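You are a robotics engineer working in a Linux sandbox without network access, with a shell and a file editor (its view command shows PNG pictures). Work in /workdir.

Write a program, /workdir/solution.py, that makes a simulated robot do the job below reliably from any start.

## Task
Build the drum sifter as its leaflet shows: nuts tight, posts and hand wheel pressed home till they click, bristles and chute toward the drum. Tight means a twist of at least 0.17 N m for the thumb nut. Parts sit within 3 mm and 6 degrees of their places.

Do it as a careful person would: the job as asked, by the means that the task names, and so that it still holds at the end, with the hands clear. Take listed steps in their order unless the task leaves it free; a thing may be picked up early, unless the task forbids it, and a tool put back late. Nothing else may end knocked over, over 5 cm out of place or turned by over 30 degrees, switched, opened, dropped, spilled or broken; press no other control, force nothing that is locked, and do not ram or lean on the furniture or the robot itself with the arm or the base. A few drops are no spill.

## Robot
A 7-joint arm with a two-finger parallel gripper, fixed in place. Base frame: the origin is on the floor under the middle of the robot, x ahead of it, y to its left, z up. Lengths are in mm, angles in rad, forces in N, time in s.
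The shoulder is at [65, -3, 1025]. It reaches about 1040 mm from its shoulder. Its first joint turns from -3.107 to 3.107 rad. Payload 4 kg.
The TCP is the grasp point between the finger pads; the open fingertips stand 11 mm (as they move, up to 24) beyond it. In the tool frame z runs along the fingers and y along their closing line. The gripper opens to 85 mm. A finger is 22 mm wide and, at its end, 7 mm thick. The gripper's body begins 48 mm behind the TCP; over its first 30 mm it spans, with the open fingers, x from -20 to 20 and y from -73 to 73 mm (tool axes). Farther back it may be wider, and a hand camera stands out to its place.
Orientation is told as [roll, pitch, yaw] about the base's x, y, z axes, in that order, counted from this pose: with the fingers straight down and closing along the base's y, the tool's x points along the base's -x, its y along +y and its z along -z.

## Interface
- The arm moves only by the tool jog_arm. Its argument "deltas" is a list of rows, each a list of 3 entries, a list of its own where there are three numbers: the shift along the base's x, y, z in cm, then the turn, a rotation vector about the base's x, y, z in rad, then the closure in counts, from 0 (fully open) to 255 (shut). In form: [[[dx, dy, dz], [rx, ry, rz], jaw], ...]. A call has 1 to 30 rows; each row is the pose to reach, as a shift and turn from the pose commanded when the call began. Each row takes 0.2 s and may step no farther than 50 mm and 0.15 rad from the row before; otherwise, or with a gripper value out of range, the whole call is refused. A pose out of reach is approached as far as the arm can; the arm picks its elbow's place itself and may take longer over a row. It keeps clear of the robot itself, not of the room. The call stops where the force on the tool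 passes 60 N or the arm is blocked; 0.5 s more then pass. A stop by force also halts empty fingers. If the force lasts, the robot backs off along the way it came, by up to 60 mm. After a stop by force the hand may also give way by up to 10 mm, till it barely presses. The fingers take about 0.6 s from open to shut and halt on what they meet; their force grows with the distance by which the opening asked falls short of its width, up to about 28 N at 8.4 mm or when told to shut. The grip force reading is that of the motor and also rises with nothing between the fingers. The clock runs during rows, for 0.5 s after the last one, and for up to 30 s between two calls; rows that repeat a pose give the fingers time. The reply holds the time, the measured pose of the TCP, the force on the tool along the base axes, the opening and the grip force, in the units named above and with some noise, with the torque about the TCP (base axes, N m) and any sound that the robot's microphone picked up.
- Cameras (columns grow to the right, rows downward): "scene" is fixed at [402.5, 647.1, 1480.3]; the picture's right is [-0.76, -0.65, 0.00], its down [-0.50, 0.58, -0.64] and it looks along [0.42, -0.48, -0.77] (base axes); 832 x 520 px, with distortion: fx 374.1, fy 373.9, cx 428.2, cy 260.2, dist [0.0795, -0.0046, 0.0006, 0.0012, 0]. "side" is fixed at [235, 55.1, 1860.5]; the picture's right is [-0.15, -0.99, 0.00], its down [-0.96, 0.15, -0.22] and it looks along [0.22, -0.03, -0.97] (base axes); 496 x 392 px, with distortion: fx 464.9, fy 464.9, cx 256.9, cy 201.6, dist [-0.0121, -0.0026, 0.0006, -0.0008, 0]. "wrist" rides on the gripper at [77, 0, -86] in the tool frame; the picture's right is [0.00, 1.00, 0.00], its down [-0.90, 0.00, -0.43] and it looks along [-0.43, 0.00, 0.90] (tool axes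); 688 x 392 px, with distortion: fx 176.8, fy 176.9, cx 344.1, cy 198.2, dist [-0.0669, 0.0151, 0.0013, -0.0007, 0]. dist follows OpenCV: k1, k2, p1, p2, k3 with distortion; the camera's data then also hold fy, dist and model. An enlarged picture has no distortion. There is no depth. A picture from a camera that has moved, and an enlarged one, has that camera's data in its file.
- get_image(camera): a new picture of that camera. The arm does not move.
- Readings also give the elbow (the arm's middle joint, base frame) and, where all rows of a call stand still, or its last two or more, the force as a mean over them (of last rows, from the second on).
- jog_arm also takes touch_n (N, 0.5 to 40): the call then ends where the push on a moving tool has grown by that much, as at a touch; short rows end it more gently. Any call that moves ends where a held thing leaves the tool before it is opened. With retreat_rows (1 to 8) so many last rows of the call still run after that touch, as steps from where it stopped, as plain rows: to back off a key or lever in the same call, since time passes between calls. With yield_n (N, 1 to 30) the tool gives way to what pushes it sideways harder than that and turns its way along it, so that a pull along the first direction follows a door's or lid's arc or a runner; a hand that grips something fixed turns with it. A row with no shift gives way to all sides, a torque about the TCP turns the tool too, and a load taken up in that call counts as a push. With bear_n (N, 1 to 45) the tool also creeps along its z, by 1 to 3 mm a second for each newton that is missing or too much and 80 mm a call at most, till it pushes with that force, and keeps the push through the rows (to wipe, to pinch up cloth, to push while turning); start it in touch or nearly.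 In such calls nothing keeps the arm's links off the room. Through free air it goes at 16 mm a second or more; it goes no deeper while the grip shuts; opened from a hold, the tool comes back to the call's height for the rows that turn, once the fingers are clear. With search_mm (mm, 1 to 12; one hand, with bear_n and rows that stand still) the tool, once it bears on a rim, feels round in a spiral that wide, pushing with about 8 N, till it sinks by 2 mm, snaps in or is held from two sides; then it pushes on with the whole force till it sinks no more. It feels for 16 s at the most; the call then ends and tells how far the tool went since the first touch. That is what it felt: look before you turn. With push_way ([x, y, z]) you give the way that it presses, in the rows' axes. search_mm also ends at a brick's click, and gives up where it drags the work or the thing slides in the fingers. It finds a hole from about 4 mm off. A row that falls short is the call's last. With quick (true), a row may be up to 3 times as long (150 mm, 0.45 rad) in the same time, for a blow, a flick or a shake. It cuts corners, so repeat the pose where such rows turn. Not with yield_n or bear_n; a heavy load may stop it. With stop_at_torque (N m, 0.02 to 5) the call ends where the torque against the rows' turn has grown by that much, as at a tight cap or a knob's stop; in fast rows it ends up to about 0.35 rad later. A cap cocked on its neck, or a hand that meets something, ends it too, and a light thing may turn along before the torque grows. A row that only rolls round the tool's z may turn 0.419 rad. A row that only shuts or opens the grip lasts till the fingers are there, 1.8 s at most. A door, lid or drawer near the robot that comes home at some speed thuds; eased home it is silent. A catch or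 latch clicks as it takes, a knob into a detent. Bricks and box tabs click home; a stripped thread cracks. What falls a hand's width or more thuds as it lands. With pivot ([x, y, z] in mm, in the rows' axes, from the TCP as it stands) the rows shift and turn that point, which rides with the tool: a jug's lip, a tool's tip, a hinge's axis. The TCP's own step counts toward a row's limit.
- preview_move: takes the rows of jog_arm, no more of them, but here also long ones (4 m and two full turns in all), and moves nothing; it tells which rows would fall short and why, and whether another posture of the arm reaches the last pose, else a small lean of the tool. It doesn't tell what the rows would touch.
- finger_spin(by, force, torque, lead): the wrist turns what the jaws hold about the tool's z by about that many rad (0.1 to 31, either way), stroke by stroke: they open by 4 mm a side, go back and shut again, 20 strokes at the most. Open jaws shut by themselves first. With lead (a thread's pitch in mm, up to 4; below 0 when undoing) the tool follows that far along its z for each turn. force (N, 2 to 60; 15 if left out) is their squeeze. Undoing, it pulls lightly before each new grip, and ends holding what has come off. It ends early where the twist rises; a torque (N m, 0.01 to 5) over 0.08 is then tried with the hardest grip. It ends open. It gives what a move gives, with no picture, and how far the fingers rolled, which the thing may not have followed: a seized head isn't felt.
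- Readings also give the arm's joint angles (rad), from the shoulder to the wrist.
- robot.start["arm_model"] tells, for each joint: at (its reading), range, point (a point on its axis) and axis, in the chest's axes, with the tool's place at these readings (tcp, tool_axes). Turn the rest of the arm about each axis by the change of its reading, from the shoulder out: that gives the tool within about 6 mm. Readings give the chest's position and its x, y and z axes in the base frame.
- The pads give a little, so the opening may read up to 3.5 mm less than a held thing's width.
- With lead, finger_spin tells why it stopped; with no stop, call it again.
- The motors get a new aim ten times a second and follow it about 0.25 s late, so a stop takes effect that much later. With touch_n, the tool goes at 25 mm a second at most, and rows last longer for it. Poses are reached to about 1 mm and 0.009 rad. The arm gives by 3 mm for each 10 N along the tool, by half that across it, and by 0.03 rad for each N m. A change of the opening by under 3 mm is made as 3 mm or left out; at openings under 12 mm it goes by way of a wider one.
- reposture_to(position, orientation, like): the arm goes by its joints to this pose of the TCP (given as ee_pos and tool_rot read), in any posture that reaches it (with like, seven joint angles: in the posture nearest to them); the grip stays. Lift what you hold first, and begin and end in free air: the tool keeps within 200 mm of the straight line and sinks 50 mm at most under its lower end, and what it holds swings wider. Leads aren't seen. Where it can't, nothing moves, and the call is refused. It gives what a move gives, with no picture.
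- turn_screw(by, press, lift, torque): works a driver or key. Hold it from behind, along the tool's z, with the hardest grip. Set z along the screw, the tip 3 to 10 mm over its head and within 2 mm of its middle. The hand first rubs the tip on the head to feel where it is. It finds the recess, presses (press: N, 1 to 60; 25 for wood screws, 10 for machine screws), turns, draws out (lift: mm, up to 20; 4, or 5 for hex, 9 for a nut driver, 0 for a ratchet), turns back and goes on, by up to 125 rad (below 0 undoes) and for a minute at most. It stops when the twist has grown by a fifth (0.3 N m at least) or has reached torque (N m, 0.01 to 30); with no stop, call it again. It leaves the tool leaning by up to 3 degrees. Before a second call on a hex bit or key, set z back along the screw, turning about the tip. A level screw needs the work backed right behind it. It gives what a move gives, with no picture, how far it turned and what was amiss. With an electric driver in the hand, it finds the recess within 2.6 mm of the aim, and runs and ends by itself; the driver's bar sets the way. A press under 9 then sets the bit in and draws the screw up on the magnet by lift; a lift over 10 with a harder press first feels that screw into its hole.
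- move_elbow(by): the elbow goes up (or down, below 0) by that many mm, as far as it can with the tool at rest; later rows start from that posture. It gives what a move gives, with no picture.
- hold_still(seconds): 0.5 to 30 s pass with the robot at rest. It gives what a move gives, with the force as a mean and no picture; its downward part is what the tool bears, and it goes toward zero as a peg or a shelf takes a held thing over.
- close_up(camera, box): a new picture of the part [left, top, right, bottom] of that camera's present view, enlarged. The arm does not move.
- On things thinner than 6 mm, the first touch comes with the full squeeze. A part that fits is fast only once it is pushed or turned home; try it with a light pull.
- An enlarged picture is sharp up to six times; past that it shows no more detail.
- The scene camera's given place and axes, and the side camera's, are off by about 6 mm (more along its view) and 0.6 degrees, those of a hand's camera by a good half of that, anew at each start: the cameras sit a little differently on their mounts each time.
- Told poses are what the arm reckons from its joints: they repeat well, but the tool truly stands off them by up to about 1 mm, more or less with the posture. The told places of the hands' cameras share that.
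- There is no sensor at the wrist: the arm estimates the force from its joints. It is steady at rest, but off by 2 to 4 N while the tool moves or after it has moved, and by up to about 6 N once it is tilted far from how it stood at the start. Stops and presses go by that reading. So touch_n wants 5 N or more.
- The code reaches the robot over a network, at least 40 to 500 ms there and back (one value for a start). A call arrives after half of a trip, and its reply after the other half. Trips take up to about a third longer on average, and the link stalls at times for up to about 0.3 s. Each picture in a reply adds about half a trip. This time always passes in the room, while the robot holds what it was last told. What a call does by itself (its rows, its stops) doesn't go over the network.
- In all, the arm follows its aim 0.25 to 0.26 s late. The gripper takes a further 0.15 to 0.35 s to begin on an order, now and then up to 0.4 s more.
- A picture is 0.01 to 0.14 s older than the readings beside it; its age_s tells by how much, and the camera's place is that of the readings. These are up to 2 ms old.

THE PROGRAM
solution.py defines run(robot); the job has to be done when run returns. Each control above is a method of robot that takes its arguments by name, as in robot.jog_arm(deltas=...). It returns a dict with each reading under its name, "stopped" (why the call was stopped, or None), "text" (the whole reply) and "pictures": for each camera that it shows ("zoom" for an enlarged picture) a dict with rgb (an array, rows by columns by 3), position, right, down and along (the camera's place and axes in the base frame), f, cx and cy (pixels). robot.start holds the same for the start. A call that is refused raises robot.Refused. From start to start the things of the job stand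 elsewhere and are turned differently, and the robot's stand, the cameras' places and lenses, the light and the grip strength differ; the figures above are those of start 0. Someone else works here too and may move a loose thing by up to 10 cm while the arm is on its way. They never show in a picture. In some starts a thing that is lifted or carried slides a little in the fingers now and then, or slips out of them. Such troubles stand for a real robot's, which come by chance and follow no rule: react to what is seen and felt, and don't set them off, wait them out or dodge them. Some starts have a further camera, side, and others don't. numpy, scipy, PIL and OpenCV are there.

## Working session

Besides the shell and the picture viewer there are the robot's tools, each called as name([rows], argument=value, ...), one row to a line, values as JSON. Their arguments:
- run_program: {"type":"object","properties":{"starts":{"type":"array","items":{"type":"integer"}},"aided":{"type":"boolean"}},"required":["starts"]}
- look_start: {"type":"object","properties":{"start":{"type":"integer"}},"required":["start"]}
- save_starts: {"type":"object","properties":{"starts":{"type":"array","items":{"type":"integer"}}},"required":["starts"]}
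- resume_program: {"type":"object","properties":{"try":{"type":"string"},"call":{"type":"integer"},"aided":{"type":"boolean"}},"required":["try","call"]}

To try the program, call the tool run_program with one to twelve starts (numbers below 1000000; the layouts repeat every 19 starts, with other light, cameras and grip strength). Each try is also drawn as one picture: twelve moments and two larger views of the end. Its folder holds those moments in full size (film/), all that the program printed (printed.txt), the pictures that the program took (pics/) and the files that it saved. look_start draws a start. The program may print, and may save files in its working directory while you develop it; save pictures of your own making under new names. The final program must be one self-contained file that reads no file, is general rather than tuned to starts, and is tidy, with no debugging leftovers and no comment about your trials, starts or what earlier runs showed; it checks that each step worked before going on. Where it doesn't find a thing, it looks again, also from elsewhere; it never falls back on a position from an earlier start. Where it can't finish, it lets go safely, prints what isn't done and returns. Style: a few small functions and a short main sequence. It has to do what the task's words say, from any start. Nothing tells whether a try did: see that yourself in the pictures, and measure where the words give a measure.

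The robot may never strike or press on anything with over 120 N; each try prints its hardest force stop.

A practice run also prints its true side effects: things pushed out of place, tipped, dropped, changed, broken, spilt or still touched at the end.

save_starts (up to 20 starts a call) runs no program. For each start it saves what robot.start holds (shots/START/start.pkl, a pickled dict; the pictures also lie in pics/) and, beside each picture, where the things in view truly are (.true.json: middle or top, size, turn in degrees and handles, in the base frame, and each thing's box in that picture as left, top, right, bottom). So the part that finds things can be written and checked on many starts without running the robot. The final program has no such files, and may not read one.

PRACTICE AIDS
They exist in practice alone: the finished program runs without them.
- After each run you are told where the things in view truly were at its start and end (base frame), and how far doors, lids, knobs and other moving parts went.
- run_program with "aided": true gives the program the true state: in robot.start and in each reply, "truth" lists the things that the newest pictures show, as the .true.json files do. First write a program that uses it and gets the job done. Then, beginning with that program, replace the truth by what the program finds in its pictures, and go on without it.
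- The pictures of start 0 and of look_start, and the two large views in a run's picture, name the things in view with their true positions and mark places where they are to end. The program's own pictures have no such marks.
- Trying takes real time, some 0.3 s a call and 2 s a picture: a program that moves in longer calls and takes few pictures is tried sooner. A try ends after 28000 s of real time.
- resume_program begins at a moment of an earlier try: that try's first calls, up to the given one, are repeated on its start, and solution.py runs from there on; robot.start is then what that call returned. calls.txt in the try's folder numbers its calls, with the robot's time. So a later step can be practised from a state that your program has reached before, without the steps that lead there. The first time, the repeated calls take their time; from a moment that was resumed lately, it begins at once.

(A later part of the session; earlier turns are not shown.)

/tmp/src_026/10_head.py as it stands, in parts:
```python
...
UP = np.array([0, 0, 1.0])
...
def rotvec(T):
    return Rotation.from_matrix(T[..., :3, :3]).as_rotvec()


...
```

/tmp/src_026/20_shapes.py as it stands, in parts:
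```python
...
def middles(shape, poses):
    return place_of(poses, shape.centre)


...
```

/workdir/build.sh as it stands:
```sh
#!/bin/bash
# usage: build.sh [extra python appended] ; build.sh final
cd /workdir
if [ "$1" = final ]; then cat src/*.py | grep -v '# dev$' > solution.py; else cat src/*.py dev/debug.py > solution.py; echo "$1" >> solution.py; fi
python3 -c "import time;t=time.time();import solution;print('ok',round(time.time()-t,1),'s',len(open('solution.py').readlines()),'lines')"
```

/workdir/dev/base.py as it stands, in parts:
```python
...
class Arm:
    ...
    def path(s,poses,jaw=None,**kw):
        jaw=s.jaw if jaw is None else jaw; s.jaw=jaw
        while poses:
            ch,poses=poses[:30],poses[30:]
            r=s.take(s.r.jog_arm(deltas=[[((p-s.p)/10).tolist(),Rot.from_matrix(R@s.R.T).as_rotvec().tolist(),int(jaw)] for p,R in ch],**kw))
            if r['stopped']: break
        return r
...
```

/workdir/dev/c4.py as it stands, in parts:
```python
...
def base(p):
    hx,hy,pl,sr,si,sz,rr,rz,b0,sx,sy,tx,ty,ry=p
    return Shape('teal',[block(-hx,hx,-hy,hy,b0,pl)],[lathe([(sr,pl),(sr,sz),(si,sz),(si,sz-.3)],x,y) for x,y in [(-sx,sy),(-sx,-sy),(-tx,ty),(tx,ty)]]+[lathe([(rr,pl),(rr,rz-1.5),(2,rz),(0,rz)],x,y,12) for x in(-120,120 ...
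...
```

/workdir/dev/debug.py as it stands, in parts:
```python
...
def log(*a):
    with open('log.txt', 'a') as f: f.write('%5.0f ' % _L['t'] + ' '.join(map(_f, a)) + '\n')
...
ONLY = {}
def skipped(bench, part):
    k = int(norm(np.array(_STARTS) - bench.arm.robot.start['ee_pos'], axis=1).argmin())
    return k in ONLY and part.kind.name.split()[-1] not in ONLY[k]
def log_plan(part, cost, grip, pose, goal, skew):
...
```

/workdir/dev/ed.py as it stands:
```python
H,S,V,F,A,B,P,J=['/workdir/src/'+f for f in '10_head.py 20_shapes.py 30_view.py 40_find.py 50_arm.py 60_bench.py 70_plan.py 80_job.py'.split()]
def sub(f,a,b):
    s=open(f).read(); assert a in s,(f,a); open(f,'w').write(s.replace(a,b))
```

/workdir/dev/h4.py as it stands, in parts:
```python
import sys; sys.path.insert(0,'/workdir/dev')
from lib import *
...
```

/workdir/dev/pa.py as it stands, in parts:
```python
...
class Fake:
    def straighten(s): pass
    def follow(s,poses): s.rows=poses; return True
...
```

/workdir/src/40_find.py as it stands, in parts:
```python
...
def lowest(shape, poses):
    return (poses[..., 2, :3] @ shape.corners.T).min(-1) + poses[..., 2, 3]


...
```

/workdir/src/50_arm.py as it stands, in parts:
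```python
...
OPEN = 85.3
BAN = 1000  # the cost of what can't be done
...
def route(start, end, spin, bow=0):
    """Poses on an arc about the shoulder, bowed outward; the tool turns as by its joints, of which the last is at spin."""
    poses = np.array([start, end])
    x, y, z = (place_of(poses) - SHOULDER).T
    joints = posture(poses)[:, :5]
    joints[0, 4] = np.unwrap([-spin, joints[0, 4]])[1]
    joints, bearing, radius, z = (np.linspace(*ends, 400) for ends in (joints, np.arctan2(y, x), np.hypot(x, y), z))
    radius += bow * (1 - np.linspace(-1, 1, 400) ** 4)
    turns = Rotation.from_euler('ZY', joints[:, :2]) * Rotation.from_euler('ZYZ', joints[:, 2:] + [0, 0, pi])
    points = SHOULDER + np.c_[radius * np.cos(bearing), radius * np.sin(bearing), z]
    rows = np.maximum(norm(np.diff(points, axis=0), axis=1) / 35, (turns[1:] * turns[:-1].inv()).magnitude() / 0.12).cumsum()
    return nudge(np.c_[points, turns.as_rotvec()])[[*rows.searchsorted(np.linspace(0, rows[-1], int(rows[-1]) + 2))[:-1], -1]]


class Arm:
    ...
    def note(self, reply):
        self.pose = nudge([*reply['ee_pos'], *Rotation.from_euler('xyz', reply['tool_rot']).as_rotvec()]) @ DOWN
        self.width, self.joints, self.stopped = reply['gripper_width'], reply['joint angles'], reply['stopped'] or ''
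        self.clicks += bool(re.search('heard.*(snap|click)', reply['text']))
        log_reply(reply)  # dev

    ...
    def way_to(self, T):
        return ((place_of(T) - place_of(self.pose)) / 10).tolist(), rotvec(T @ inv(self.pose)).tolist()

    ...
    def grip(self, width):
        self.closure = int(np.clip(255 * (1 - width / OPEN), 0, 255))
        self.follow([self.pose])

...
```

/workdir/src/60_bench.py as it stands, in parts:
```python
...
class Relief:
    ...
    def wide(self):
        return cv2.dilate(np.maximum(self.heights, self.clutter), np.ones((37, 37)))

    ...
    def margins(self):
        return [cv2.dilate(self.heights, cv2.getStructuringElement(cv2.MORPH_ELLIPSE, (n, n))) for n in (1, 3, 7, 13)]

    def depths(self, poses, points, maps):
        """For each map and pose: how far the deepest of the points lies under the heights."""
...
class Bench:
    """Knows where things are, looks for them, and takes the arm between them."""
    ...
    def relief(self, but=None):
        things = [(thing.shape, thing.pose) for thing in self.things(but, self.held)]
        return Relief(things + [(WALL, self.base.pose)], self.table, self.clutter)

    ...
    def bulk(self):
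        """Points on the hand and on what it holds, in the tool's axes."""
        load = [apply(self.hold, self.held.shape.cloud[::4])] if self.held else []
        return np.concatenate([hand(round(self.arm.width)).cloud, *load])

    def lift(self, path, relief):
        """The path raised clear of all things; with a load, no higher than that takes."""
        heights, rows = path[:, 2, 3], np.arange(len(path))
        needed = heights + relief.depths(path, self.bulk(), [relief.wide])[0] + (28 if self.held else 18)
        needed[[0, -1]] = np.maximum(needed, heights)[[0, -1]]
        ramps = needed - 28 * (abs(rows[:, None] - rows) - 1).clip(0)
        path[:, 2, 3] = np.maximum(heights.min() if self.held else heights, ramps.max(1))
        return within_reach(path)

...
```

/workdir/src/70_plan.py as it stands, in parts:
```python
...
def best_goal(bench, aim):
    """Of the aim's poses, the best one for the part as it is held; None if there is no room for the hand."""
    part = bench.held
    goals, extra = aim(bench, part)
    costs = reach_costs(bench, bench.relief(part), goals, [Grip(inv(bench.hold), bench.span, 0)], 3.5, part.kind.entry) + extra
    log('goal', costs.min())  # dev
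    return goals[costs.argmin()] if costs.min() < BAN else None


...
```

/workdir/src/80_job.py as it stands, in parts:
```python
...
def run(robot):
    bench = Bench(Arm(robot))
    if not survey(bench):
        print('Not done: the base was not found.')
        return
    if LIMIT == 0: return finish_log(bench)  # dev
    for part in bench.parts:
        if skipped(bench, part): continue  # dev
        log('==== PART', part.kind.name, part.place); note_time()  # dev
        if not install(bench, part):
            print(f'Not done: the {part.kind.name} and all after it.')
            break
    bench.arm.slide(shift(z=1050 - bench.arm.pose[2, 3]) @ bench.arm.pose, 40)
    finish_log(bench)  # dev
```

```bash
cd /workdir; for f in runs/02*/log.txt; do grep -n "left" $f | cut -d: -f1 | while read n; do echo "$(basename $(dirname $f)) $(head -$n $f | grep PART | tail -1 | awk '{print $4,$5}') | $(sed -n "$((n-1))p" $f | cut -c1-60) | $(sed -n "${n}p" $f | sed 's/ F \[[^]]*\]//; s/ q \[[^]]*\]//' | cut -c1-170)"; done; done
```

```text
022_start21 brush <0.0 |  1667   . handle/pick [630.5, 175.7, 776.4] F [-0.9, -1.4, 2 |  1669   . pick/grip [631.6, 177.5, 781.5] w 17.9 stopped in row 1: the held thing left the tool
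022_start23 nut <120.0 |   995   . pick/grip [405.1, 203.0, 769.3] F [0.0, 1.0, 1.6]  |   996   . handle [405.6, 204.0, 803.9] w 0 stopped in row 5: the held thing left the tool
022_start23 post <-60.0 |  1784 goal 2 |  1786   . align/travel [453.9, 205.1, 946.5] w 0 stopped in row 5: the held thing left the tool
022_start37 brush <0.0 |  1928   . pick/grip [517.6, 221.6, 777.1] F [1.0, 0.2, -0.2] |  1930   . handle [517.8, 222.1, 807.7] w 14 stops so far: 1 stopped in row 5: the held thing left the tool
023_start40 keeper <120.0 |   488   . travel/straighten [173.9, 364.2, 807.8] F [0.4, 1. |   490   . align/travel [297.6, 360.0, 942.3] w 0 heard: thud stopped in row 7: the held thing left the tool
023_start42 nut <120.0 |  1405   . pick/grip [402.5, 205.5, 768.1] F [1.1, 2.0, 1.4]  |  1407   . handle [402.1, 206.1, 803.5] w 0 stopped in row 5: the held thing left the tool
023_start42 hopper <-108.0 |  1994 goal 0.00475 |  1996   . align/travel [403.6, 202.5, 936.6] w 0 stopped in row 3: the held thing left the tool
023_start52 brush <0.0 |  1687   . pick/grip [568.3, -134.9, 786.5] F [-0.3, 0.0, 2.7 |  1688   . handle [568.5, -135.5, 821.8] w 0 stopped in row 5: the held thing left the tool
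026_start101 stand <120.0 |   266 goal 0.000104 |   268   . align/travel [583.4, 171.5, 992.7] w 0 stopped in row 9: the held thing left the tool
026_start101 stand <120.0 |   339   . handle/pick [624.4, 207.1, 785.1] F [1.8, -0.2, 0. |   341   . pick/grip [628.0, 209.1, 798.7] w 49.3 hardest press of base, trunk or arm so far: 64 N stops so far: 2 stopped in row 1: the held thing left the tool
026_start102 post <-120.0 |  1500 goal 0.00297 |  1505   . present/travel [395.4, 199.6, 958.4] w 0 stopped in row 15: the held thing left the tool
026_start108 keeper <-120.0 |   995   . pick/grip [674.3, 298.3, 772.9] F [-1.3, -1.7, 1.4 |   996   . handle [674.1, 298.3, 808.2] w 0 stopped in row 5: the held thing left the tool
026_start108 nut <-120.0 |  1104 goal 2.25 |  1106   . present/travel [620.8, 315.6, 857.2] w 0 stopped in row 8: the held thing left the tool
026_start108 nut <-120.0 |  1250 goal 482 |  1252   . present/travel [339.2, 144.0, 848.3] w 0 stopped in row 4: the held thing left the tool
026_start108 post <-120.0 |  2465   . straighten/raise_elbow [445.7, 180.9, 894.4] F [-0 |  2470   . present/travel [381.7, 143.3, 923.5] w 0 stopped in row 22: the held thing left the tool
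026_start39 nut <120.0 |  1237   . pick/grip [392.0, 376.7, 778.3] F [-1.8, -2.1, 3.0 |  1238   . handle [391.8, 376.0, 791.1] w 0 stopped in row 3: the held thing left the tool
```

```bash
cd /workdir; python3 - <<'E'
import sys; sys.path.insert(0,'/workdir/dev')
from ed import *
sub(B,"""        return cv2.dilate(np.maximum(self.heights, self.clutter), np.ones((37, 37)))""",
"""        solid = cv2.morphologyEx(self.clutter, cv2.MORPH_OPEN, np.ones((25, 25)))  # thin clutter is only shadows
        return cv2.dilate(np.maximum(self.heights, solid), np.ones((37, 37)))""")
E
./build.sh ''; cd dev; python3 pa.py 6 13 2 0
```

```text
ok 2.1 s 1443 lines
6 long 14/94 shor 32/148 stan 20/171 stan 13/171 drum 16/170 keep 21/192 keep 16/171 nut 16/171 nut 16/170 nut 15/192 nut 20/163 nut 34/190 whee 22/129 post 21/175 post 26/196 post 20/175 post 20/175 brus 19/196 hopp 19/191 6
13 long 34/172 shor 35/153 stan 22/171 stan 12/171 drum 16/171 keep 24/192 keep 17/171 nut 23/57 nut 12/171 nut 30/171 nut 26/171 nut 41/190 whee 27/188 post 24/175 post 26/196 post 15/172 post 20/172 brus 19/196 hopp 21/192 5
2 long 20/171 shor 12/171 stan 22/171 stan 12/171 drum 16/170 keep 27/193! keep 24/94 keep 13/180 nut 16/181 nut 13/185 nut 25/185 nut 25/190 whee 26/191 post 27/173 post 27/192 post 19/181 post 23/181 brus 29/196 hopp 19/192 7
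0 long 13/86 shor 32/172 stan 20/171 stan 13/171 drum 16/170 keep 24/192 keep 13/171 nut 19/171 nut 17/171 nut 21/173 nut 15/185 nut 24/104 nut 16/192 whee 23/155 post 25/187 post 23/192 post 21/172 post 14/172 brus 19/196 hopp 18/191 6
```

View /workdir/pics/a.png

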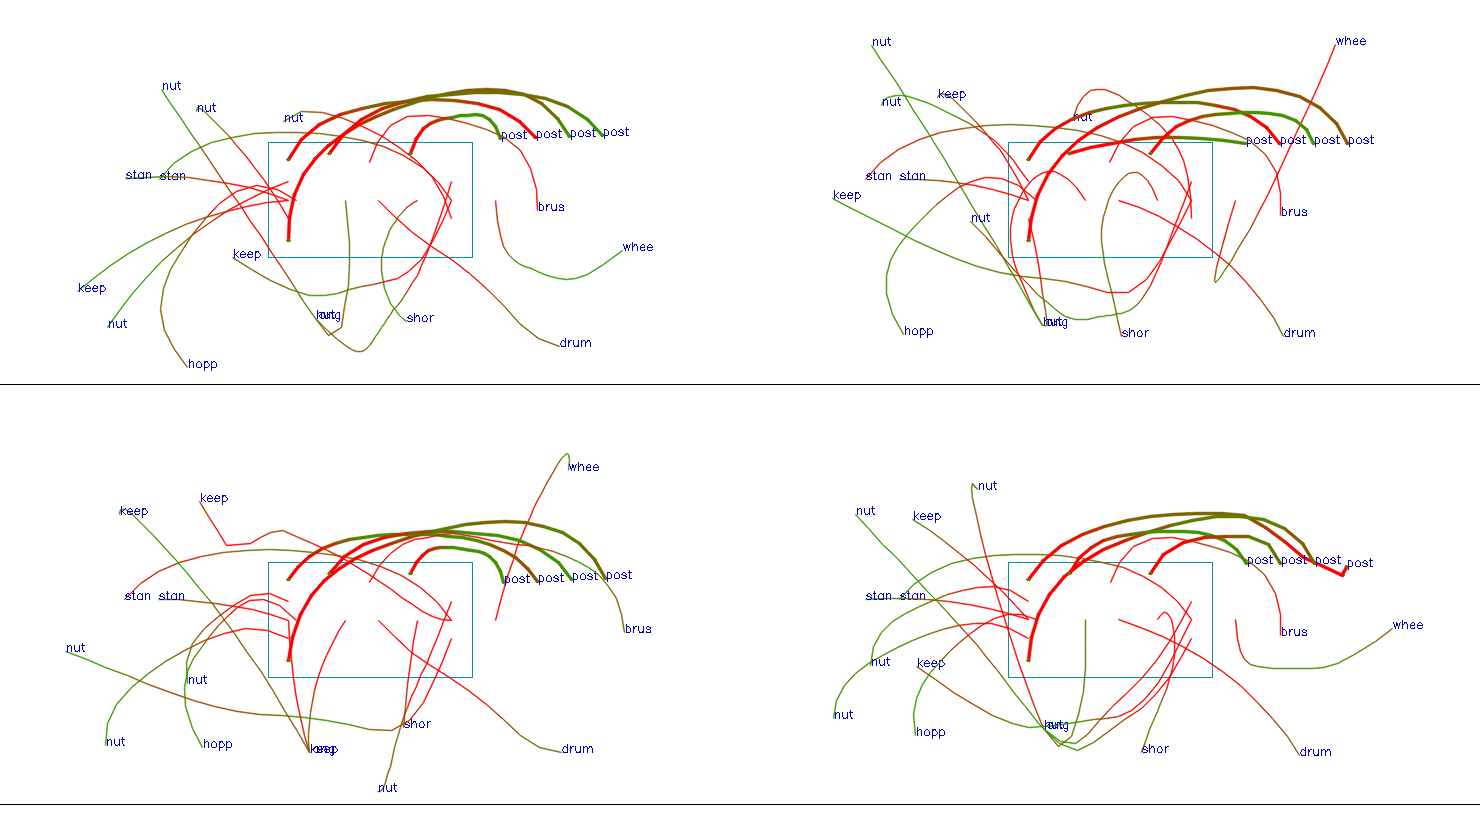

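```bash
cd /workdir; python3 - <<'E'
import sys; sys.path.insert(0,'/workdir/dev')
from ed import *
sub(B,"np.ones((37, 37)))","np.ones((31, 31)))")
sub(A,"axis=1) / 35, (turns","axis=1) / 26, (turns")
sub(B,"""        heights, rows = path[:, 2, 3], np.arange(len(path))
        needed = heights + relief.depths(path, self.bulk(), [relief.wide])[0] + (28 if self.held else 18)
        needed[[0, -1]] = np.maximum(needed, heights)[[0, -1]]
""","""        heights, rows, ends = path[:, 2, 3], np.arange(len(path)), [0, -1]
        wide, narrow = relief.depths(path, self.bulk(), [relief.wide, relief.margins[-1]]) + (28 if self.held else 18)
        needed = heights + wide
        needed[ends] = (heights + narrow.clip(0))[ends]
""")
E
./build.sh ''; cd dev; python3 pa.py 6 13 2 0
```

```text
ok 2.1 s 1444 lines
6 long 13/140 shor 31/77 stan 25/171 stan 16/171 drum 20/170 keep 23/192 keep 20/171 nut 16/171 nut 21/170 nut 19/190 nut 22/162 nut 34/190 whee 22/103 post 21/97 post 29/161 post 23/72 post 18/70 brus 23/196 hopp 21/181 6
13 long 34/172 shor 32/102 stan 28/171 stan 14/171 drum 19/170 keep 30/192 keep 17/171 nut 24/52 nut 14/171 nut 30/171 nut 25/171 nut 43/188 whee 23/188 post 22/91 post 29/158 post 17/63 post 18/63 brus 23/196 hopp 21/181 5
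2 long 20/171 shor 13/154 stan 28/171 stan 14/171 drum 20/170 keep 28/193! keep 23/89 keep 15/171 nut 20/170 nut 18/170 nut 32/172 nut 25/190 whee 26/191 post 24/91 post 30/97 post 21/63 post 21/63 brus 29/196 hopp 19/181 7
0 long 15/86 shor 31/172 stan 25/171 stan 16/171 drum 21/170 keep 27/192 keep 16/171 nut 20/171 nut 18/171 nut 20/173 nut 18/172 nut 25/105 nut 19/192 whee 21/103 post 27/97 post 26/152 post 20/75 post 14/63 brus 23/196 hopp 18/181 6
```

View /workdir/pics/a.png

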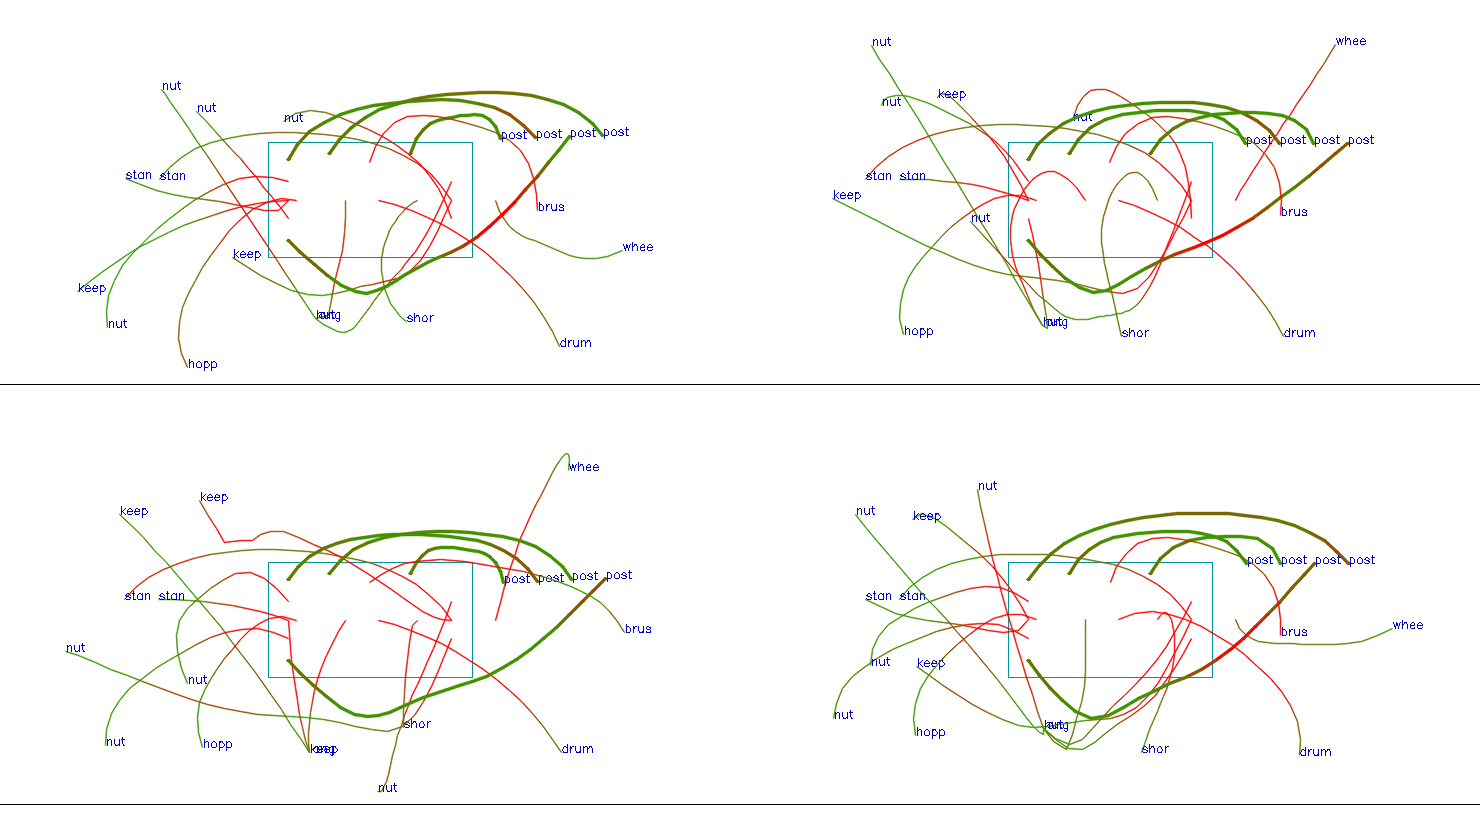

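```bash
cd /workdir; python3 - <<'E'
import sys; sys.path.insert(0,'/workdir/dev')
from ed import *
sub(P,"""    log('goal', costs.min())  # dev
    return goals[costs.argmin()] if costs.min() < BAN else None""","""    costs = costs[:, 0] + norm(rotvec(goals @ inv(bench.arm.pose @ bench.hold)), axis=1)
    log('goal', costs.min())  # dev
    return goals[costs.argmin()] if costs.min() < BAN else None""")
sub(J,"""            print(f'Not done: the {part.kind.name} and all after it.')
""","""            print(f'Not done: the {part.kind.name} and all after it.')
            if DROP: FAILED.add(part.kind.name); log('GAVE UP'); continue  # dev
""")
E
python3 - <<'E'
p='/workdir/dev/debug.py'; s=open(p).read()
s=s.replace("""    return k in ONLY and""","""    if FAILED & NEEDS.get(part.kind.name, set()): return True
    return k in ONLY and""")
s+='''
DROP, FAILED, _RNG = 0, set(), np.random.default_rng()
NEEDS = dict(drum={'stand'}, keeper={'stand'}, nut={'stand', 'keeper'}, wheel={'stand', 'drum', 'keeper'}, brush={'post'}, hopper={'post'})
_travel = Bench.travel
def _dropping(self, target):
    part, arm = self.held, self.arm
    if DROP and part and not hasattr(part, 'dropped'):
        part.dropped = True
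        if _RNG.random() < (DROP.get(part.kind.name, 0) if isinstance(DROP, dict) else DROP):
            arm.straighten()
            def cut(poses, **o):
                del arm.follow
                k = int(_RNG.integers(1, len(poses) - 1)); T = inv(self.base.pose) @ poses[k] @ self.hold
                log('DROP', part.kind.name, '%d/%d' % (k, len(poses)), 'at', middles(part.shape, T)[:2], 'h', lowest(part.shape, T))
                if k > 25: arm.follow(poses[:k - 24]); poses = poses[k - 25:]; k = 25
                opened = int(np.clip(255 * (1 - (self.span + 22) / OPEN), 0, 255))
                arm.note(arm.robot.jog_arm(deltas=[[*arm.way_to(T), arm.closure if i < k - 1 else opened] for i, T in enumerate([*poses[:k + 1], poses[k], poses[k]])]))
                arm.grip(0); arm.stopped = 'left'
                return False
            arm.follow = cut
    return _travel(self, target)
Bench.travel = _dropping
'''
open(p,'w').write(s)
E
./build.sh 'DROP=1'; cd dev; python3 pa.py 6 13 2 0
```

```text
ok 2.1 s 1469 lines
6 long 13/140 shor 31/77 stan 25/171 stan 16/171 drum 20/170 keep 23/192 keep 20/171 nut 15/171 nut 20/170 nut 19/190 nut 22/162 nut 19/190 whee 22/103 post 21/97 post 26/157 post 23/72 post 18/70 brus 23/196 hopp 21/181 6
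13 long 17/94 shor 32/102 stan 28/171 stan 14/171 drum 19/170 keep 30/192 keep 17/171 nut 24/52 nut 14/171 nut 16/171 nut 17/187 nut 26/188 whee 23/188 post 22/91 post 29/158 post 17/63 post 18/63 brus 23/196 hopp 21/181 6
2 long 20/171 shor 13/154 stan 28/171 stan 14/171 drum 20/170 keep 28/193! keep 23/89 keep 15/171 nut 19/170 nut 18/170 nut 32/171 nut 19/190 whee 26/191 post 21/91 post 28/97 post 21/63 post 21/63 brus 29/196 hopp 19/181 8
0 long 15/86 shor 31/172 stan 25/171 stan 16/171 drum 21/170 keep 27/192 keep 16/171 nut 20/171 nut 16/171 nut 20/173 nut 18/180 nut 24/122 nut 21/188 whee 21/103 post 27/97 post 26/152 post 20/75 post 14/63 brus 23/196 hopp 18/181 6
```

run_program(starts=[103,104,105,107])

```text
start 103: the program ran to its end; ended at 2327 s after 1186 calls; force stops 0; side effects: none; picture: runs/027_start103/film.png
truly, at the start (base frame, mm): long catch pan middle [333.0, 160.0, 755.0], turned -89.0 degrees; short catch pan middle [326.0, 42.0, 755.0], turned -79.0 degrees; drum stand middle [555.0, 455.0, 799.0], turned -90.0 degrees; axle keeper middle [695.0, 438.0, 746.0], turned -12.0 degrees; drum stand middle [555.0, 405.0, 799.0], turned -90.0 degrees; axle keeper middle [574.0, 262.0, 749.0], turned 81.0 degrees; mesh drum middle [309.0, -181.0, 802.0], turned -179.0 degrees; drum brush middle [757.0, -236.0, 749.0], turned 166.0 degrees; feed hopper middle [317.0, 392.0, 787.0], turned 5.0 degrees; thumb nut middle [334.0, 527.0, 747.0], turned 140.0 degrees; thumb nut middle [421.0, 427.0, 756.0], turned 110.0 degrees; thumb nut middle [664.0, 507.0, 747.0], turned 1.0 degrees; thumb nut middle [570.0, 322.0, 756.0], turned -148.0 degrees; hand wheel middle [544.0, -114.0, 761.0], turned 54.0 degrees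; metal post middle [606.0, -104.0, 824.0], turned -92.0 degrees; metal post middle [605.0, -154.0, 824.0], turned -92.0 degrees
truly, at the end (base frame, mm): long catch pan middle [525.0, 131.0, 773.0], turned -90.0 degrees; short catch pan middle [526.0, 26.0, 773.0], turned -90.0 degrees; drum stand middle [525.0, -26.0, 808.0], turned -90.0 degrees; axle keeper middle [618.0, -7.0, 746.0], turned 0.0 degrees; drum stand middle [526.0, 215.0, 808.0], turned -90.0 degrees; axle keeper middle [525.0, 214.0, 864.0], turned 90.0 degrees; mesh drum middle [526.0, 83.0, 852.0], turned 0.0 degrees; drum brush middle [757.0, -236.0, 749.0], turned 166.0 degrees; feed hopper middle [317.0, 392.0, 787.0], turned 5.0 degrees; thumb nut middle [334.0, 527.0, 747.0], turned 140.0 degrees; thumb nut middle [421.0, 427.0, 756.0], turned 110.0 degrees; thumb nut middle [664.0, 507.0, 747.0], turned 1.0 degrees; thumb nut middle [571.0, 322.0, 756.0], turned -149.0 degrees; hand wheel middle [544.0, -118.0, 761.0], turned 55.0 degrees; metal post middle [626.0, 89.0, 747.0], turned 8.0 degrees; metal post middle [655.0, 2.0, 747.0], turned 178.0 degrees
Not done: the keeper and all after it.
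Not done: the post and all after it.
Not done: the post and all after it.
Not done: the post and all after it.
robot s 2327 real 2621

start 104: the program ran to its end; ended at 1488 s after 692 calls; force stops 0; side effects: none; picture: runs/027_start104/film.png
truly, at the start (base frame, mm): long catch pan middle [327.0, 218.0, 755.0], turned -89.0 degrees; short catch pan middle [336.0, 87.0, 755.0], turned -116.0 degrees; drum stand middle [547.0, 518.0, 799.0], turned -88.0 degrees; axle keeper middle [426.0, 510.0, 755.0], turned 130.0 degrees; drum stand middle [548.0, 468.0, 799.0], turned -88.0 degrees; axle keeper middle [532.0, 345.0, 755.0], turned 106.0 degrees; mesh drum middle [333.0, -141.0, 802.0], turned -175.0 degrees; drum brush middle [768.0, -204.0, 749.0], turned -18.0 degrees; feed hopper middle [287.0, 460.0, 784.0], turned 150.0 degrees; thumb nut middle [476.0, 645.0, 747.0], turned -84.0 degrees; thumb nut middle [578.0, 625.0, 747.0], turned 1.0 degrees; thumb nut middle [399.0, 315.0, 747.0], turned 103.0 degrees; thumb nut middle [702.0, 412.0, 747.0], turned -136.0 degrees; hand wheel middle [561.0, -264.0, 752.0], turned 24.0 degrees; metal post middle [584.0, -52.0, 824.0], turned -89.0 degrees; metal post middle [584.0, -102.0, 824.0], turned -89.0 degrees
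truly, at the end (base frame, mm): long catch pan middle [435.0, 354.0, 764.0], turned -175.0 degrees; short catch pan middle [525.0, 75.0, 773.0], turned -89.0 degrees; drum stand middle [525.0, 264.0, 808.0], turned -90.0 degrees; axle keeper middle [426.0, 510.0, 755.0], turned 130.0 degrees; drum stand middle [639.0, -10.0, 780.0], turned -168.0 degrees; axle keeper middle [535.0, 330.0, 746.0], turned 88.0 degrees; mesh drum middle [333.0, -141.0, 802.0], turned -175.0 degrees; drum brush middle [768.0, -204.0, 749.0], turned -18.0 degrees; feed hopper middle [287.0, 460.0, 784.0], turned 150.0 degrees; thumb nut middle [476.0, 645.0, 747.0], turned -84.0 degrees; thumb nut middle [578.0, 625.0, 747.0], turned 1.0 degrees; thumb nut middle [398.0, 318.0, 747.0], turned 99.0 degrees; thumb nut middle [702.0, 412.0, 747.0], turned -136.0 degrees; hand wheel middle [561.0, -264.0, 752.0], turned 24.0 degrees; metal post middle [593.0, 85.0, 833.0], turned 153.0 degrees; metal post middle [637.0, 159.0, 747.0], turned -180.0 degrees
Not done: the long pan and all after it.
Not done: the stand and all after it.
Not done: the post and all after it.
robot s 1487 real 1566

start 105: the program ran to its end; ended at 4548 s after 1819 calls; force stops 1, the hardest at 60 N; side effects: dr post1 was dropped, not set down; dr post2 was dropped, not set down; dr stand0 was dropped, not set down; dr stand1 was dropped, not set down; picture: runs/027_start105/film.png
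truly, at the start (base frame, mm): long catch pan middle [414.0, 204.0, 755.0], turned -92.0 degrees; short catch pan middle [405.0, 95.0, 755.0], turned -90.0 degrees; drum stand middle [627.0, 494.0, 799.0], turned -92.0 degrees; axle keeper middle [493.0, 470.0, 755.0], turned -125.0 degrees; drum stand middle [625.0, 444.0, 799.0], turned -92.0 degrees; axle keeper middle [455.0, 573.0, 746.0], turned 67.0 degrees; mesh drum middle [380.0, -111.0, 802.0], turned -173.0 degrees; drum brush middle [530.0, -153.0, 758.0], turned 92.0 degrees; feed hopper middle [348.0, 441.0, 784.0], turned -155.0 degrees; thumb nut middle [693.0, 607.0, 747.0], turned -96.0 degrees; thumb nut middle [784.0, 390.0, 747.0], turned 106.0 degrees; thumb nut middle [330.0, 313.0, 747.0], turned -59.0 degrees; thumb nut middle [699.0, 231.0, 747.0], turned 14.0 degrees; hand wheel middle [776.0, -148.0, 752.0], turned -12.0 degrees; metal post middle [653.0, -97.0, 824.0], turned -99.0 degrees; metal post middle [645.0, -147.0, 824.0], turned -99.0 degrees
truly, at the end (base frame, mm): long catch pan middle [642.0, 186.0, 773.0], turned -94.0 degrees; short catch pan middle [635.0, 80.0, 773.0], turned 86.0 degrees; drum stand middle [648.0, 269.0, 808.0], turned -94.0 degrees; axle keeper middle [632.0, 29.0, 864.0], turned 85.0 degrees; drum stand middle [632.0, 29.0, 808.0], turned -94.0 degrees; axle keeper middle [648.0, 269.0, 864.0], turned -94.0 degrees; mesh drum middle [640.0, 136.0, 852.0], turned -4.0 degrees; drum brush middle [530.0, -153.0, 758.0], turned 92.0 degrees; feed hopper middle [349.0, 442.0, 784.0], turned -153.0 degrees; thumb nut middle [603.0, 69.0, 773.0], turned 13.0 degrees; thumb nut middle [793.0, 396.0, 751.0], turned 129.0 degrees; thumb nut middle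 [622.0, 271.0, 877.0], turned -93.0 degrees; thumb nut middle [743.0, 237.0, 747.0], turned 21.0 degrees; hand wheel middle [776.0, -148.0, 752.0], turned -12.0 degrees; metal post middle [494.0, 231.0, 747.0], turned -36.0 degrees; metal post middle [734.0, 55.0, 747.0], turned 3.0 degrees
Not done: the drum and all after it.
Not done: the nut and all after it.
Not done: the nut and all after it.
Not done: the nut and all after it.
Not done: the post and all after it.
Not done: the post and all after it.
Not done: the post and all after it.
Not done: the post and all after it.
robot s 4548 real 4908

start 107: the program ran to its end; ended at 1542 s after 836 calls; force stops 1, the hardest at 71 N; side effects: none; picture: runs/027_start107/film.png
truly, at the start (base frame, mm): long catch pan middle [350.0, 228.0, 755.0], turned -11.0 degrees; short catch pan middle [346.0, 91.0, 755.0], turned -105.0 degrees; drum stand middle [541.0, 519.0, 799.0], turned -85.0 degrees; axle keeper middle [588.0, 354.0, 755.0], turned 83.0 degrees; drum stand middle [546.0, 469.0, 799.0], turned -85.0 degrees; axle keeper middle [446.0, 383.0, 755.0], turned 74.0 degrees; mesh drum middle [341.0, -132.0, 802.0], turned -172.0 degrees; drum brush middle [483.0, -100.0, 758.0], turned -91.0 degrees; feed hopper middle [332.0, 444.0, 787.0], turned -8.0 degrees; thumb nut middle [722.0, 429.0, 747.0], turned -152.0 degrees; thumb nut middle [508.0, 588.0, 747.0], turned 6.0 degrees; thumb nut middle [665.0, 381.0, 747.0], turned -77.0 degrees; thumb nut middle [395.0, 611.0, 747.0], turned -164.0 degrees; hand wheel middle [464.0, -261.0, 752.0], turned 175.0 degrees; metal post middle [590.0, -52.0, 824.0], turned -91.0 degrees; metal post middle [589.0, -102.0, 824.0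], turned -91.0 degrees
truly, at the end (base frame, mm): long catch pan middle [525.0, 180.0, 773.0], turned -90.0 degrees; short catch pan middle [526.0, 75.0, 773.0], turned -89.0 degrees; drum stand middle [525.0, 266.0, 808.0], turned -90.0 degrees; axle keeper middle [643.0, 136.0, 746.0], turned -157.0 degrees; drum stand middle [525.0, 25.0, 808.0], turned 90.0 degrees; axle keeper middle [526.0, 265.0, 864.0], turned -90.0 degrees; mesh drum middle [525.0, 135.0, 852.0], turned -180.0 degrees; drum brush middle [483.0, -100.0, 758.0], turned -91.0 degrees; feed hopper middle [332.0, 444.0, 787.0], turned -8.0 degrees; thumb nut middle [722.0, 429.0, 747.0], turned -152.0 degrees; thumb nut middle [508.0, 588.0, 747.0], turned 6.0 degrees; thumb nut middle [665.0, 381.0, 747.0], turned -77.0 degrees; thumb nut middle [395.0, 611.0, 747.0], turned -164.0 degrees; hand wheel middle [464.0, -261.0, 752.0], turned 175.0 degrees; metal post middle [655.0, 81.0, 807.0], turned -102.0 degrees; metal post middle [593.0, 205.0, 833.0], turned -136.0 degrees
Not done: the keeper and all after it.
Not done: the post and all after it.
robot s 1542 real 1800
```

```bash
cd /workdir; for s in 103 104 105 107; do echo "== $s"; awk '/==== PART/{if(l)print l, "t",$1-t0; l=$4" "$5; t0=$1} /DROP/{sub(/^ *[0-9]+ DROP [a-z ]*/,""); l=l" | "$0} /GAVE UP/{l=l" GAVEUP"} / plan /{l=l" p"$3} END{print l}' runs/027_start$s/log.txt | cut -c1-200; done
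```

```text
== 103
long pan p3.1 p3.37 | 7/14 at [-38.0, -69.9] h 61.8 p2.74 t 149
short pan p7.23 | 10/33 at [4.6, -71.1] h 92 p2.86 t 94
stand <120.0 p3.55e-15 | 5/28 at [-304.7, 75.8] h 137 p2.05e+03 p243 p1.02e+03 p23.5 p1.21e+03 p491 p1.21e+03 p492 p0.845 t 253
stand <-120.0 p0 | 6/14 at [-202.1, 21.4] h 114 p49 p54 p54.5 p61.3 p65.7 p71.9 t 167
drum <0.0 p4.54 p8.27 | 7/19 at [191.6, -92.5] h 153 p0.911 p1.91 p1.48 p3.38 t 265
keeper <120.0 p16.7 | 17/25 at [36.5, 37.4] h 190 p1.07e+03 p1.02e+03 p1.07e+03 p1.02e+03 p1.07e+03 p1.03e+03 p1.08e+03 p1.03e+03 p1.08e+03 p1.03e+03 p1.08e+03 p1.03e+03 p1.08e+03 p1.03e+03 p1.08e+03 
keeper <-120.0 p1.02e+03 p58.6 | 24/27 at [-64.2, -192.4] h 80.7 p7.15 t 95
post <-120.0 p2 | 4/21 at [188.4, 128.0] h 97 p1.02e+03 p1.01e+03 p1.02e+03 p1.01e+03 p1.02e+03 p1.01e+03 p1.02e+03 p1.01e+03 p1.02e+03 p1.01e+03 p1.02e+03 p1.01e+03 p1.02e+03 p1.01e+03 p1.02e+03 p1.0
post <-120.0 p2 | 5/28 at [274.7, 10.1] h 68.9 p30.8 p37 p37.4 t 168
post <-60.0 p2 | 7/16 at [57.5, 89.4] h 62 GAVEUP t 226
post <60.0 p2 | 11/16 at [74.5, 89.8] h 63.1 p1.01e+03 p247 GAVEUP
== 104
long pan p9.69 p9.87 | 12/34 at [-146.1, -52.0] h 163 p2.07e+03 p2.08e+03 p2.07e+03 p2.08e+03 p2.07e+03 p2.08e+03 p2.07e+03 p2.08e+03 p2.08e+03 p2.08e+03 p2.07e+03 p2.08e+03 p2.07e+03 p2.08e+03 p2.07e
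short pan p1.78 | 6/13 at [21.3, -60.7] h 51.1 p2.53 t 149
stand <120.0 p1.78e-15 | 20/25 at [104.1, 19.9] h 170 p1.02e+03 p1.02e+03 p1.02e+03 p1.02e+03 p1.02e+03 p1.02e+03 p1.02e+03 p1.02e+03 p1.02e+03 p1.02e+03 p1.02e+03 p1.02e+03 p1.02e+03 p1.02e+03 p1.02e
stand <-120.0 p1.1 | 8/16 at [-210.0, 20.8] h 114 p33.4 t 132
post <-120.0 p1.78e-15 | 8/21 at [88.8, 129.8] h 108 GAVEUP t 275
post <-120.0 p0 | 1/26 at [345.5, 61.3] h 84.9 p0.117 t 108
post <-60.0 p56.1 p-1.07e-13 | 1/23 at [296.9, 60.1] h 58 p56.1 p0.185 p56.2 t 124
post <60.0 p5.33e-15 | 4/11 at [129.3, 67.4] h 76 p95.3 p101 p95.7 p101
== 105
long pan p4.87 | 6/33 at [-50.6, -160.3] h 69 p3.84 t 126
short pan p14.6 | 18/32 at [4.5, 21.6] h 92.3 p1.45 t 118
stand <120.0 p3.24 | 22/24 at [120.0, 0.0] h 169 t 44
stand <-120.0 p1.58 | 14/16 at [-120.0, -0.0] h 169 t 47
drum <0.0 p4.47 | 16/19 at [12.0, 0.0] h 121 GAVEUP t 279
keeper <120.0 p13.9 | 23/31 at [85.6, -95.6] h 146 p2.47 t 141
keeper <-120.0 p12.4 | 3/19 at [-388.8, -92.9] h 35.2 p16.7 t 114
nut <-120.0 p14.3 | 5/16 at [-135.9, -181.7] h 40.5 p0.0819 t 261
nut <-120.0 p1e+03 p1e+03 p1e+03 p1e+03 p1e+03 p1e+03 p1e+03 p1e+03 p1e+03 p1e+03 p1e+03 p1e+03 p1e+03 p1e+03 p1e+03 p1e+03 p1e+03 p1e+03 p1e+03 p1e+03 p1e+03 p1e+03 p1e+03 p1.01e+03 p1e+03 p1.01e+03 
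nut <120.0 p1.06e+03 p39.5 | 3/22 at [-238.6, 182.9] h 128 p4.07e+03 p1.25e+03 p4.07e+03 p1.25e+03 p4.07e+03 p1.25e+03 p4.07e+03 p1.25e+03 p4.07e+03 p1.25e+03 p4.07e+03 p1.25e+03 p4.07e+03 p1.25e+03 p
nut <120.0 p1.01e+03 p26.3 | 8/26 at [-318.1, 9.1] h 32.6 p62.7 p15.2 p0.16 GAVEUP t 684
post <-120.0 p2 | 26/30 at [-120.0, 60.0] h 134 p1.05e+03 p265 p76.1 p2.04 p1.02e+03 p31.5 p1.01e+03 p31.7 p1.02e+03 p28.4 p1.02e+03 p31.1 p1.02e+03 p29.4 p1.02e+03 p31.1 p1.01e+03 p29.3 p1.02e+03 p33
post <-120.0 p5.33e-15 | 14/28 at [110.8, -104.4] h 46 p0.00108 p2.83 p3.13 p2.69 p2.37 p2.71 p3.37 p2.5 p2.05 p2.03 p2.62 p4.67 p3 GAVEUP t 453
post <-60.0 p4 | 14/24 at [13.5, -34.1] h 117 p1.02e+03 p2.1e+03 p1.02e+03 p2.1e+03 p1.02e+03 p2.1e+03 p1.02e+03 p2.1e+03 p1.02e+03 p2.1e+03 p1.02e+03 p2.1e+03 p1.02e+03 p2.1e+03 p1.02e+03 p2.1e+03 p1
post <60.0 p2 | 13/15 at [60.0, 68.0] h 61 p1.02e+03 p2.34e+03 p1.02e+03 p2.34e+03 p1.01e+03 p2.34e+03 p188 p1.37e+03 p1.02e+03 p1.38e+03 p1.01e+03 p1.38e+03 p1.01e+03 p1.38e+03 p1.01e+03 p1.38e+03 p1
== 107
long pan p13.9 | 3/20 at [-54.5, -168.9] h 58.7 p13.2 t 101
short pan p8.56 | 9/12 at [70.0, -0.0] h 76 p2.11e+03 p2.08e+03 p2.1e+03 p2.09e+03 p2.11e+03 p2.09e+03 p2.11e+03 p2.09e+03 p2.11e+03 p2.08e+03 t 74
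stand <120.0 p1.78e-15 | 18/25 at [66.6, 51.7] h 142 p1.17e+03 p19.2 p32.5 p38.6 t 200
stand <-120.0 p1.1 | 2/16 at [-350.0, 17.8] h 61.9 p1.78 t 101
drum <0.0 p4.45 | 11/19 at [84.6, -22.5] h 169 p3.6 t 172
keeper <120.0 p17 | 8/23 at [-85.9, 136.0] h 146 p1.02e+03 p1.03e+03 p1.02e+03 p1.03e+03 p1.02e+03 p1.03e+03 p1.02e+03 p1.03e+03 p1.02e+03 p1.03e+03 p1.02e+03 p1.03e+03 p1.02e+03 p1.03e+03 p1.02e+03 p
keeper <-120.0 p12.8 | 7/14 at [-180.0, 11.1] h 144 p1.03e+03 p78.3 p20.7 t 111
post <-120.0 p2 | 21/23 at [-120.0, 60.0] h 61 p2.16 t 61
post <-120.0 p0.888 | 21/27 at [-78.5, -89.2] h 62 p63.7 p53 t 105
post <-60.0 p2.59 | 1/20 at [247.0, 65.3] h 98 p2.63 t 80
post <60.0 p2 | 9/12 at [60.0, 68.0] h 74.3 GAVEUP
```

```bash
cd /workdir; ls runs/027_start103/film; cat dev/sh.py; cat lg.sh; sed -n 1,200p dev/lib.py | cut -c1-170
```

```text
00_0s.png
01_50s.png
02_155s.png
03_226s.png
04_352s.png
05_552s.png
06_852s.png
07_1109s.png
08_1367s.png
09_1602s.png
10_1977s.png
11_2327s.png
import sys,cv2,numpy as np
cols=int(sys.argv[1]); ims=[]
for k in sys.argv[2:]:
    if ':' in k: r,k=k.split(':')
    ims.append(cv2.imread(f'/workdir/runs/{r}/d{int(k):03d}.jpg'))
w=min(688,1500//cols); ims=[cv2.resize(i,(w,w*392//688),interpolation=cv2.INTER_AREA) for i in ims]
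while len(ims)%cols: ims.append(ims[0]*0)
cv2.imwrite('/workdir/pics/a.png',np.vstack([np.hstack(ims[i:i+cols]) for i in range(0,len(ims),cols)]))
#!/bin/bash
# lg.sh run from to [grep -v pattern]
awk -v a=$2 -v b=$3 '$1>=a && $1<=b' /workdir/runs/$1/log.txt | grep -v "${4:-circle/travel\| real \|pick/grip\|pick/travel\|base track\| change \|release\|<module>\|fit_in/align}" | sed 's/\.0\b//g; s/0\.000/0/g; s/, /,/g' | cut -c1-${5:-190}
import glob,pickle,json,time,sys
for _f in sorted(glob.glob('/workdir/src/*.py')): exec(compile(open(_f).read(),_f,'exec'))
np.set_printoptions(precision=3,suppress=True,linewidth=170)
D=pi/180
def log(*a): pass
log_hold=log_found=log_path=log
import os
os.system('rm -f /workdir/pics/a.png')
def survey_of(s,mount=np.eye(4)):
    d=pickle.load(open(f'/workdir/sv/{s}.pkl','rb')); P=[v['pic'] for v in d['views']]; w=wood_of(P); return [View(p,mount,w) for p in P]
def truth_of(s):
    T={}
    for f in glob.glob(f'/workdir/shots/{s%19}/pics/*.true.json'):
        for t in json.load(open(f))['things']: T[(t['name'],tuple(t['centre']))]=t
    return [T[k] for k in sorted(T)]
NAMES={'long catch pan':LONG_PAN,'short catch pan':SHORT_PAN,'drum stand':STAND,'axle keeper':KEEPER,'mesh drum':DRUM,'drum brush':BRUSH,'feed hopper':HOPPER,'thumb nut':
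def draw(v,pairs,k=1,col=(255,255,0)):
    im=cv2.resize(v.rgb[:,:,::-1],None,fx=k,fy=k,interpolation=cv2.INTER_CUBIC)
    for sh,T in pairs:
        for u in (outline(sh,v,inv(v.camera)@T)[1]+.5)*k-.5: cv2.circle(im,tuple(np.round(u*16).astype(int)),int(8*k**.5),col,-1,cv2.LINE_AA,4)
    return im
def crop(v,sh,T,size=(330,260),kmax=4,pad=30):
    uv=np.clip(v.pixels(apply(inv(v.camera)@T,sh.corners)),0,v.rgb.shape[1::-1]); c=(uv.max(0)+uv.min(0))/2; ext=np.ptp(uv,axis=0)+pad
    k=min(size[0]/ext[0],size[1]/ext[1],kmax); return cv2.getRectSubPix(draw(v,[(sh,T)],k),size,tuple(c*k))
def label(im,t): cv2.putText(im,t,(3,14),0,.45,(0,0,0),3); cv2.putText(im,t,(3,14),0,.45,(255,255,255),1); return im
def sheet(ims,cols,f='a'):
    ims=list(ims); h=max(i.shape[0] for i in ims); w=max(i.shape[1] for i in ims)
    ims=[cv2.copyMakeBorder(i,0,h-i.shape[0],0,w-i.shape[1],0) for i in ims]
    while len(ims)%cols: ims.append(ims[0]*0)
    cv2.imwrite(f'/workdir/pics/{f}.png',np.vstack([np.hstack(ims[i:i+cols]) for i in range(0,len(ims),cols)]))
KINDS={k.name:k.shape for k in KIT}; KINDS['base']=BASE
def unslim(d,wood):
    v=View(dict(rgb=d['rgb'],f=d['f'],cx=d['middle'][0],cy=d['middle'][1],position=d['told'][:3,3],right=d['told'][:3,0],down=d['told'][:3,1],along=d['told'][:3,2]),inv(d
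    v.screens=d['screens'].astype(float); v.fingers=d.get('fingers',len(hand(18).walls)); return v
def survey(r): return pickle.load(open(f'/workdir/runs/{r}/survey.pkl','rb'))
def case(r,k):
    d=pickle.load(open(f'/workdir/runs/{r}/v{k:03d}.pkl','rb')); w=survey(r)['wood']; d['views']=[unslim(v,w) for v in d['views']]; d['shape']=KINDS[d['name']]; return d
def F(a): return '<%.1f %.1f %.1f | %.3f %.3f %.3f>' % (*a[:3, 3], *rotvec(a))
```

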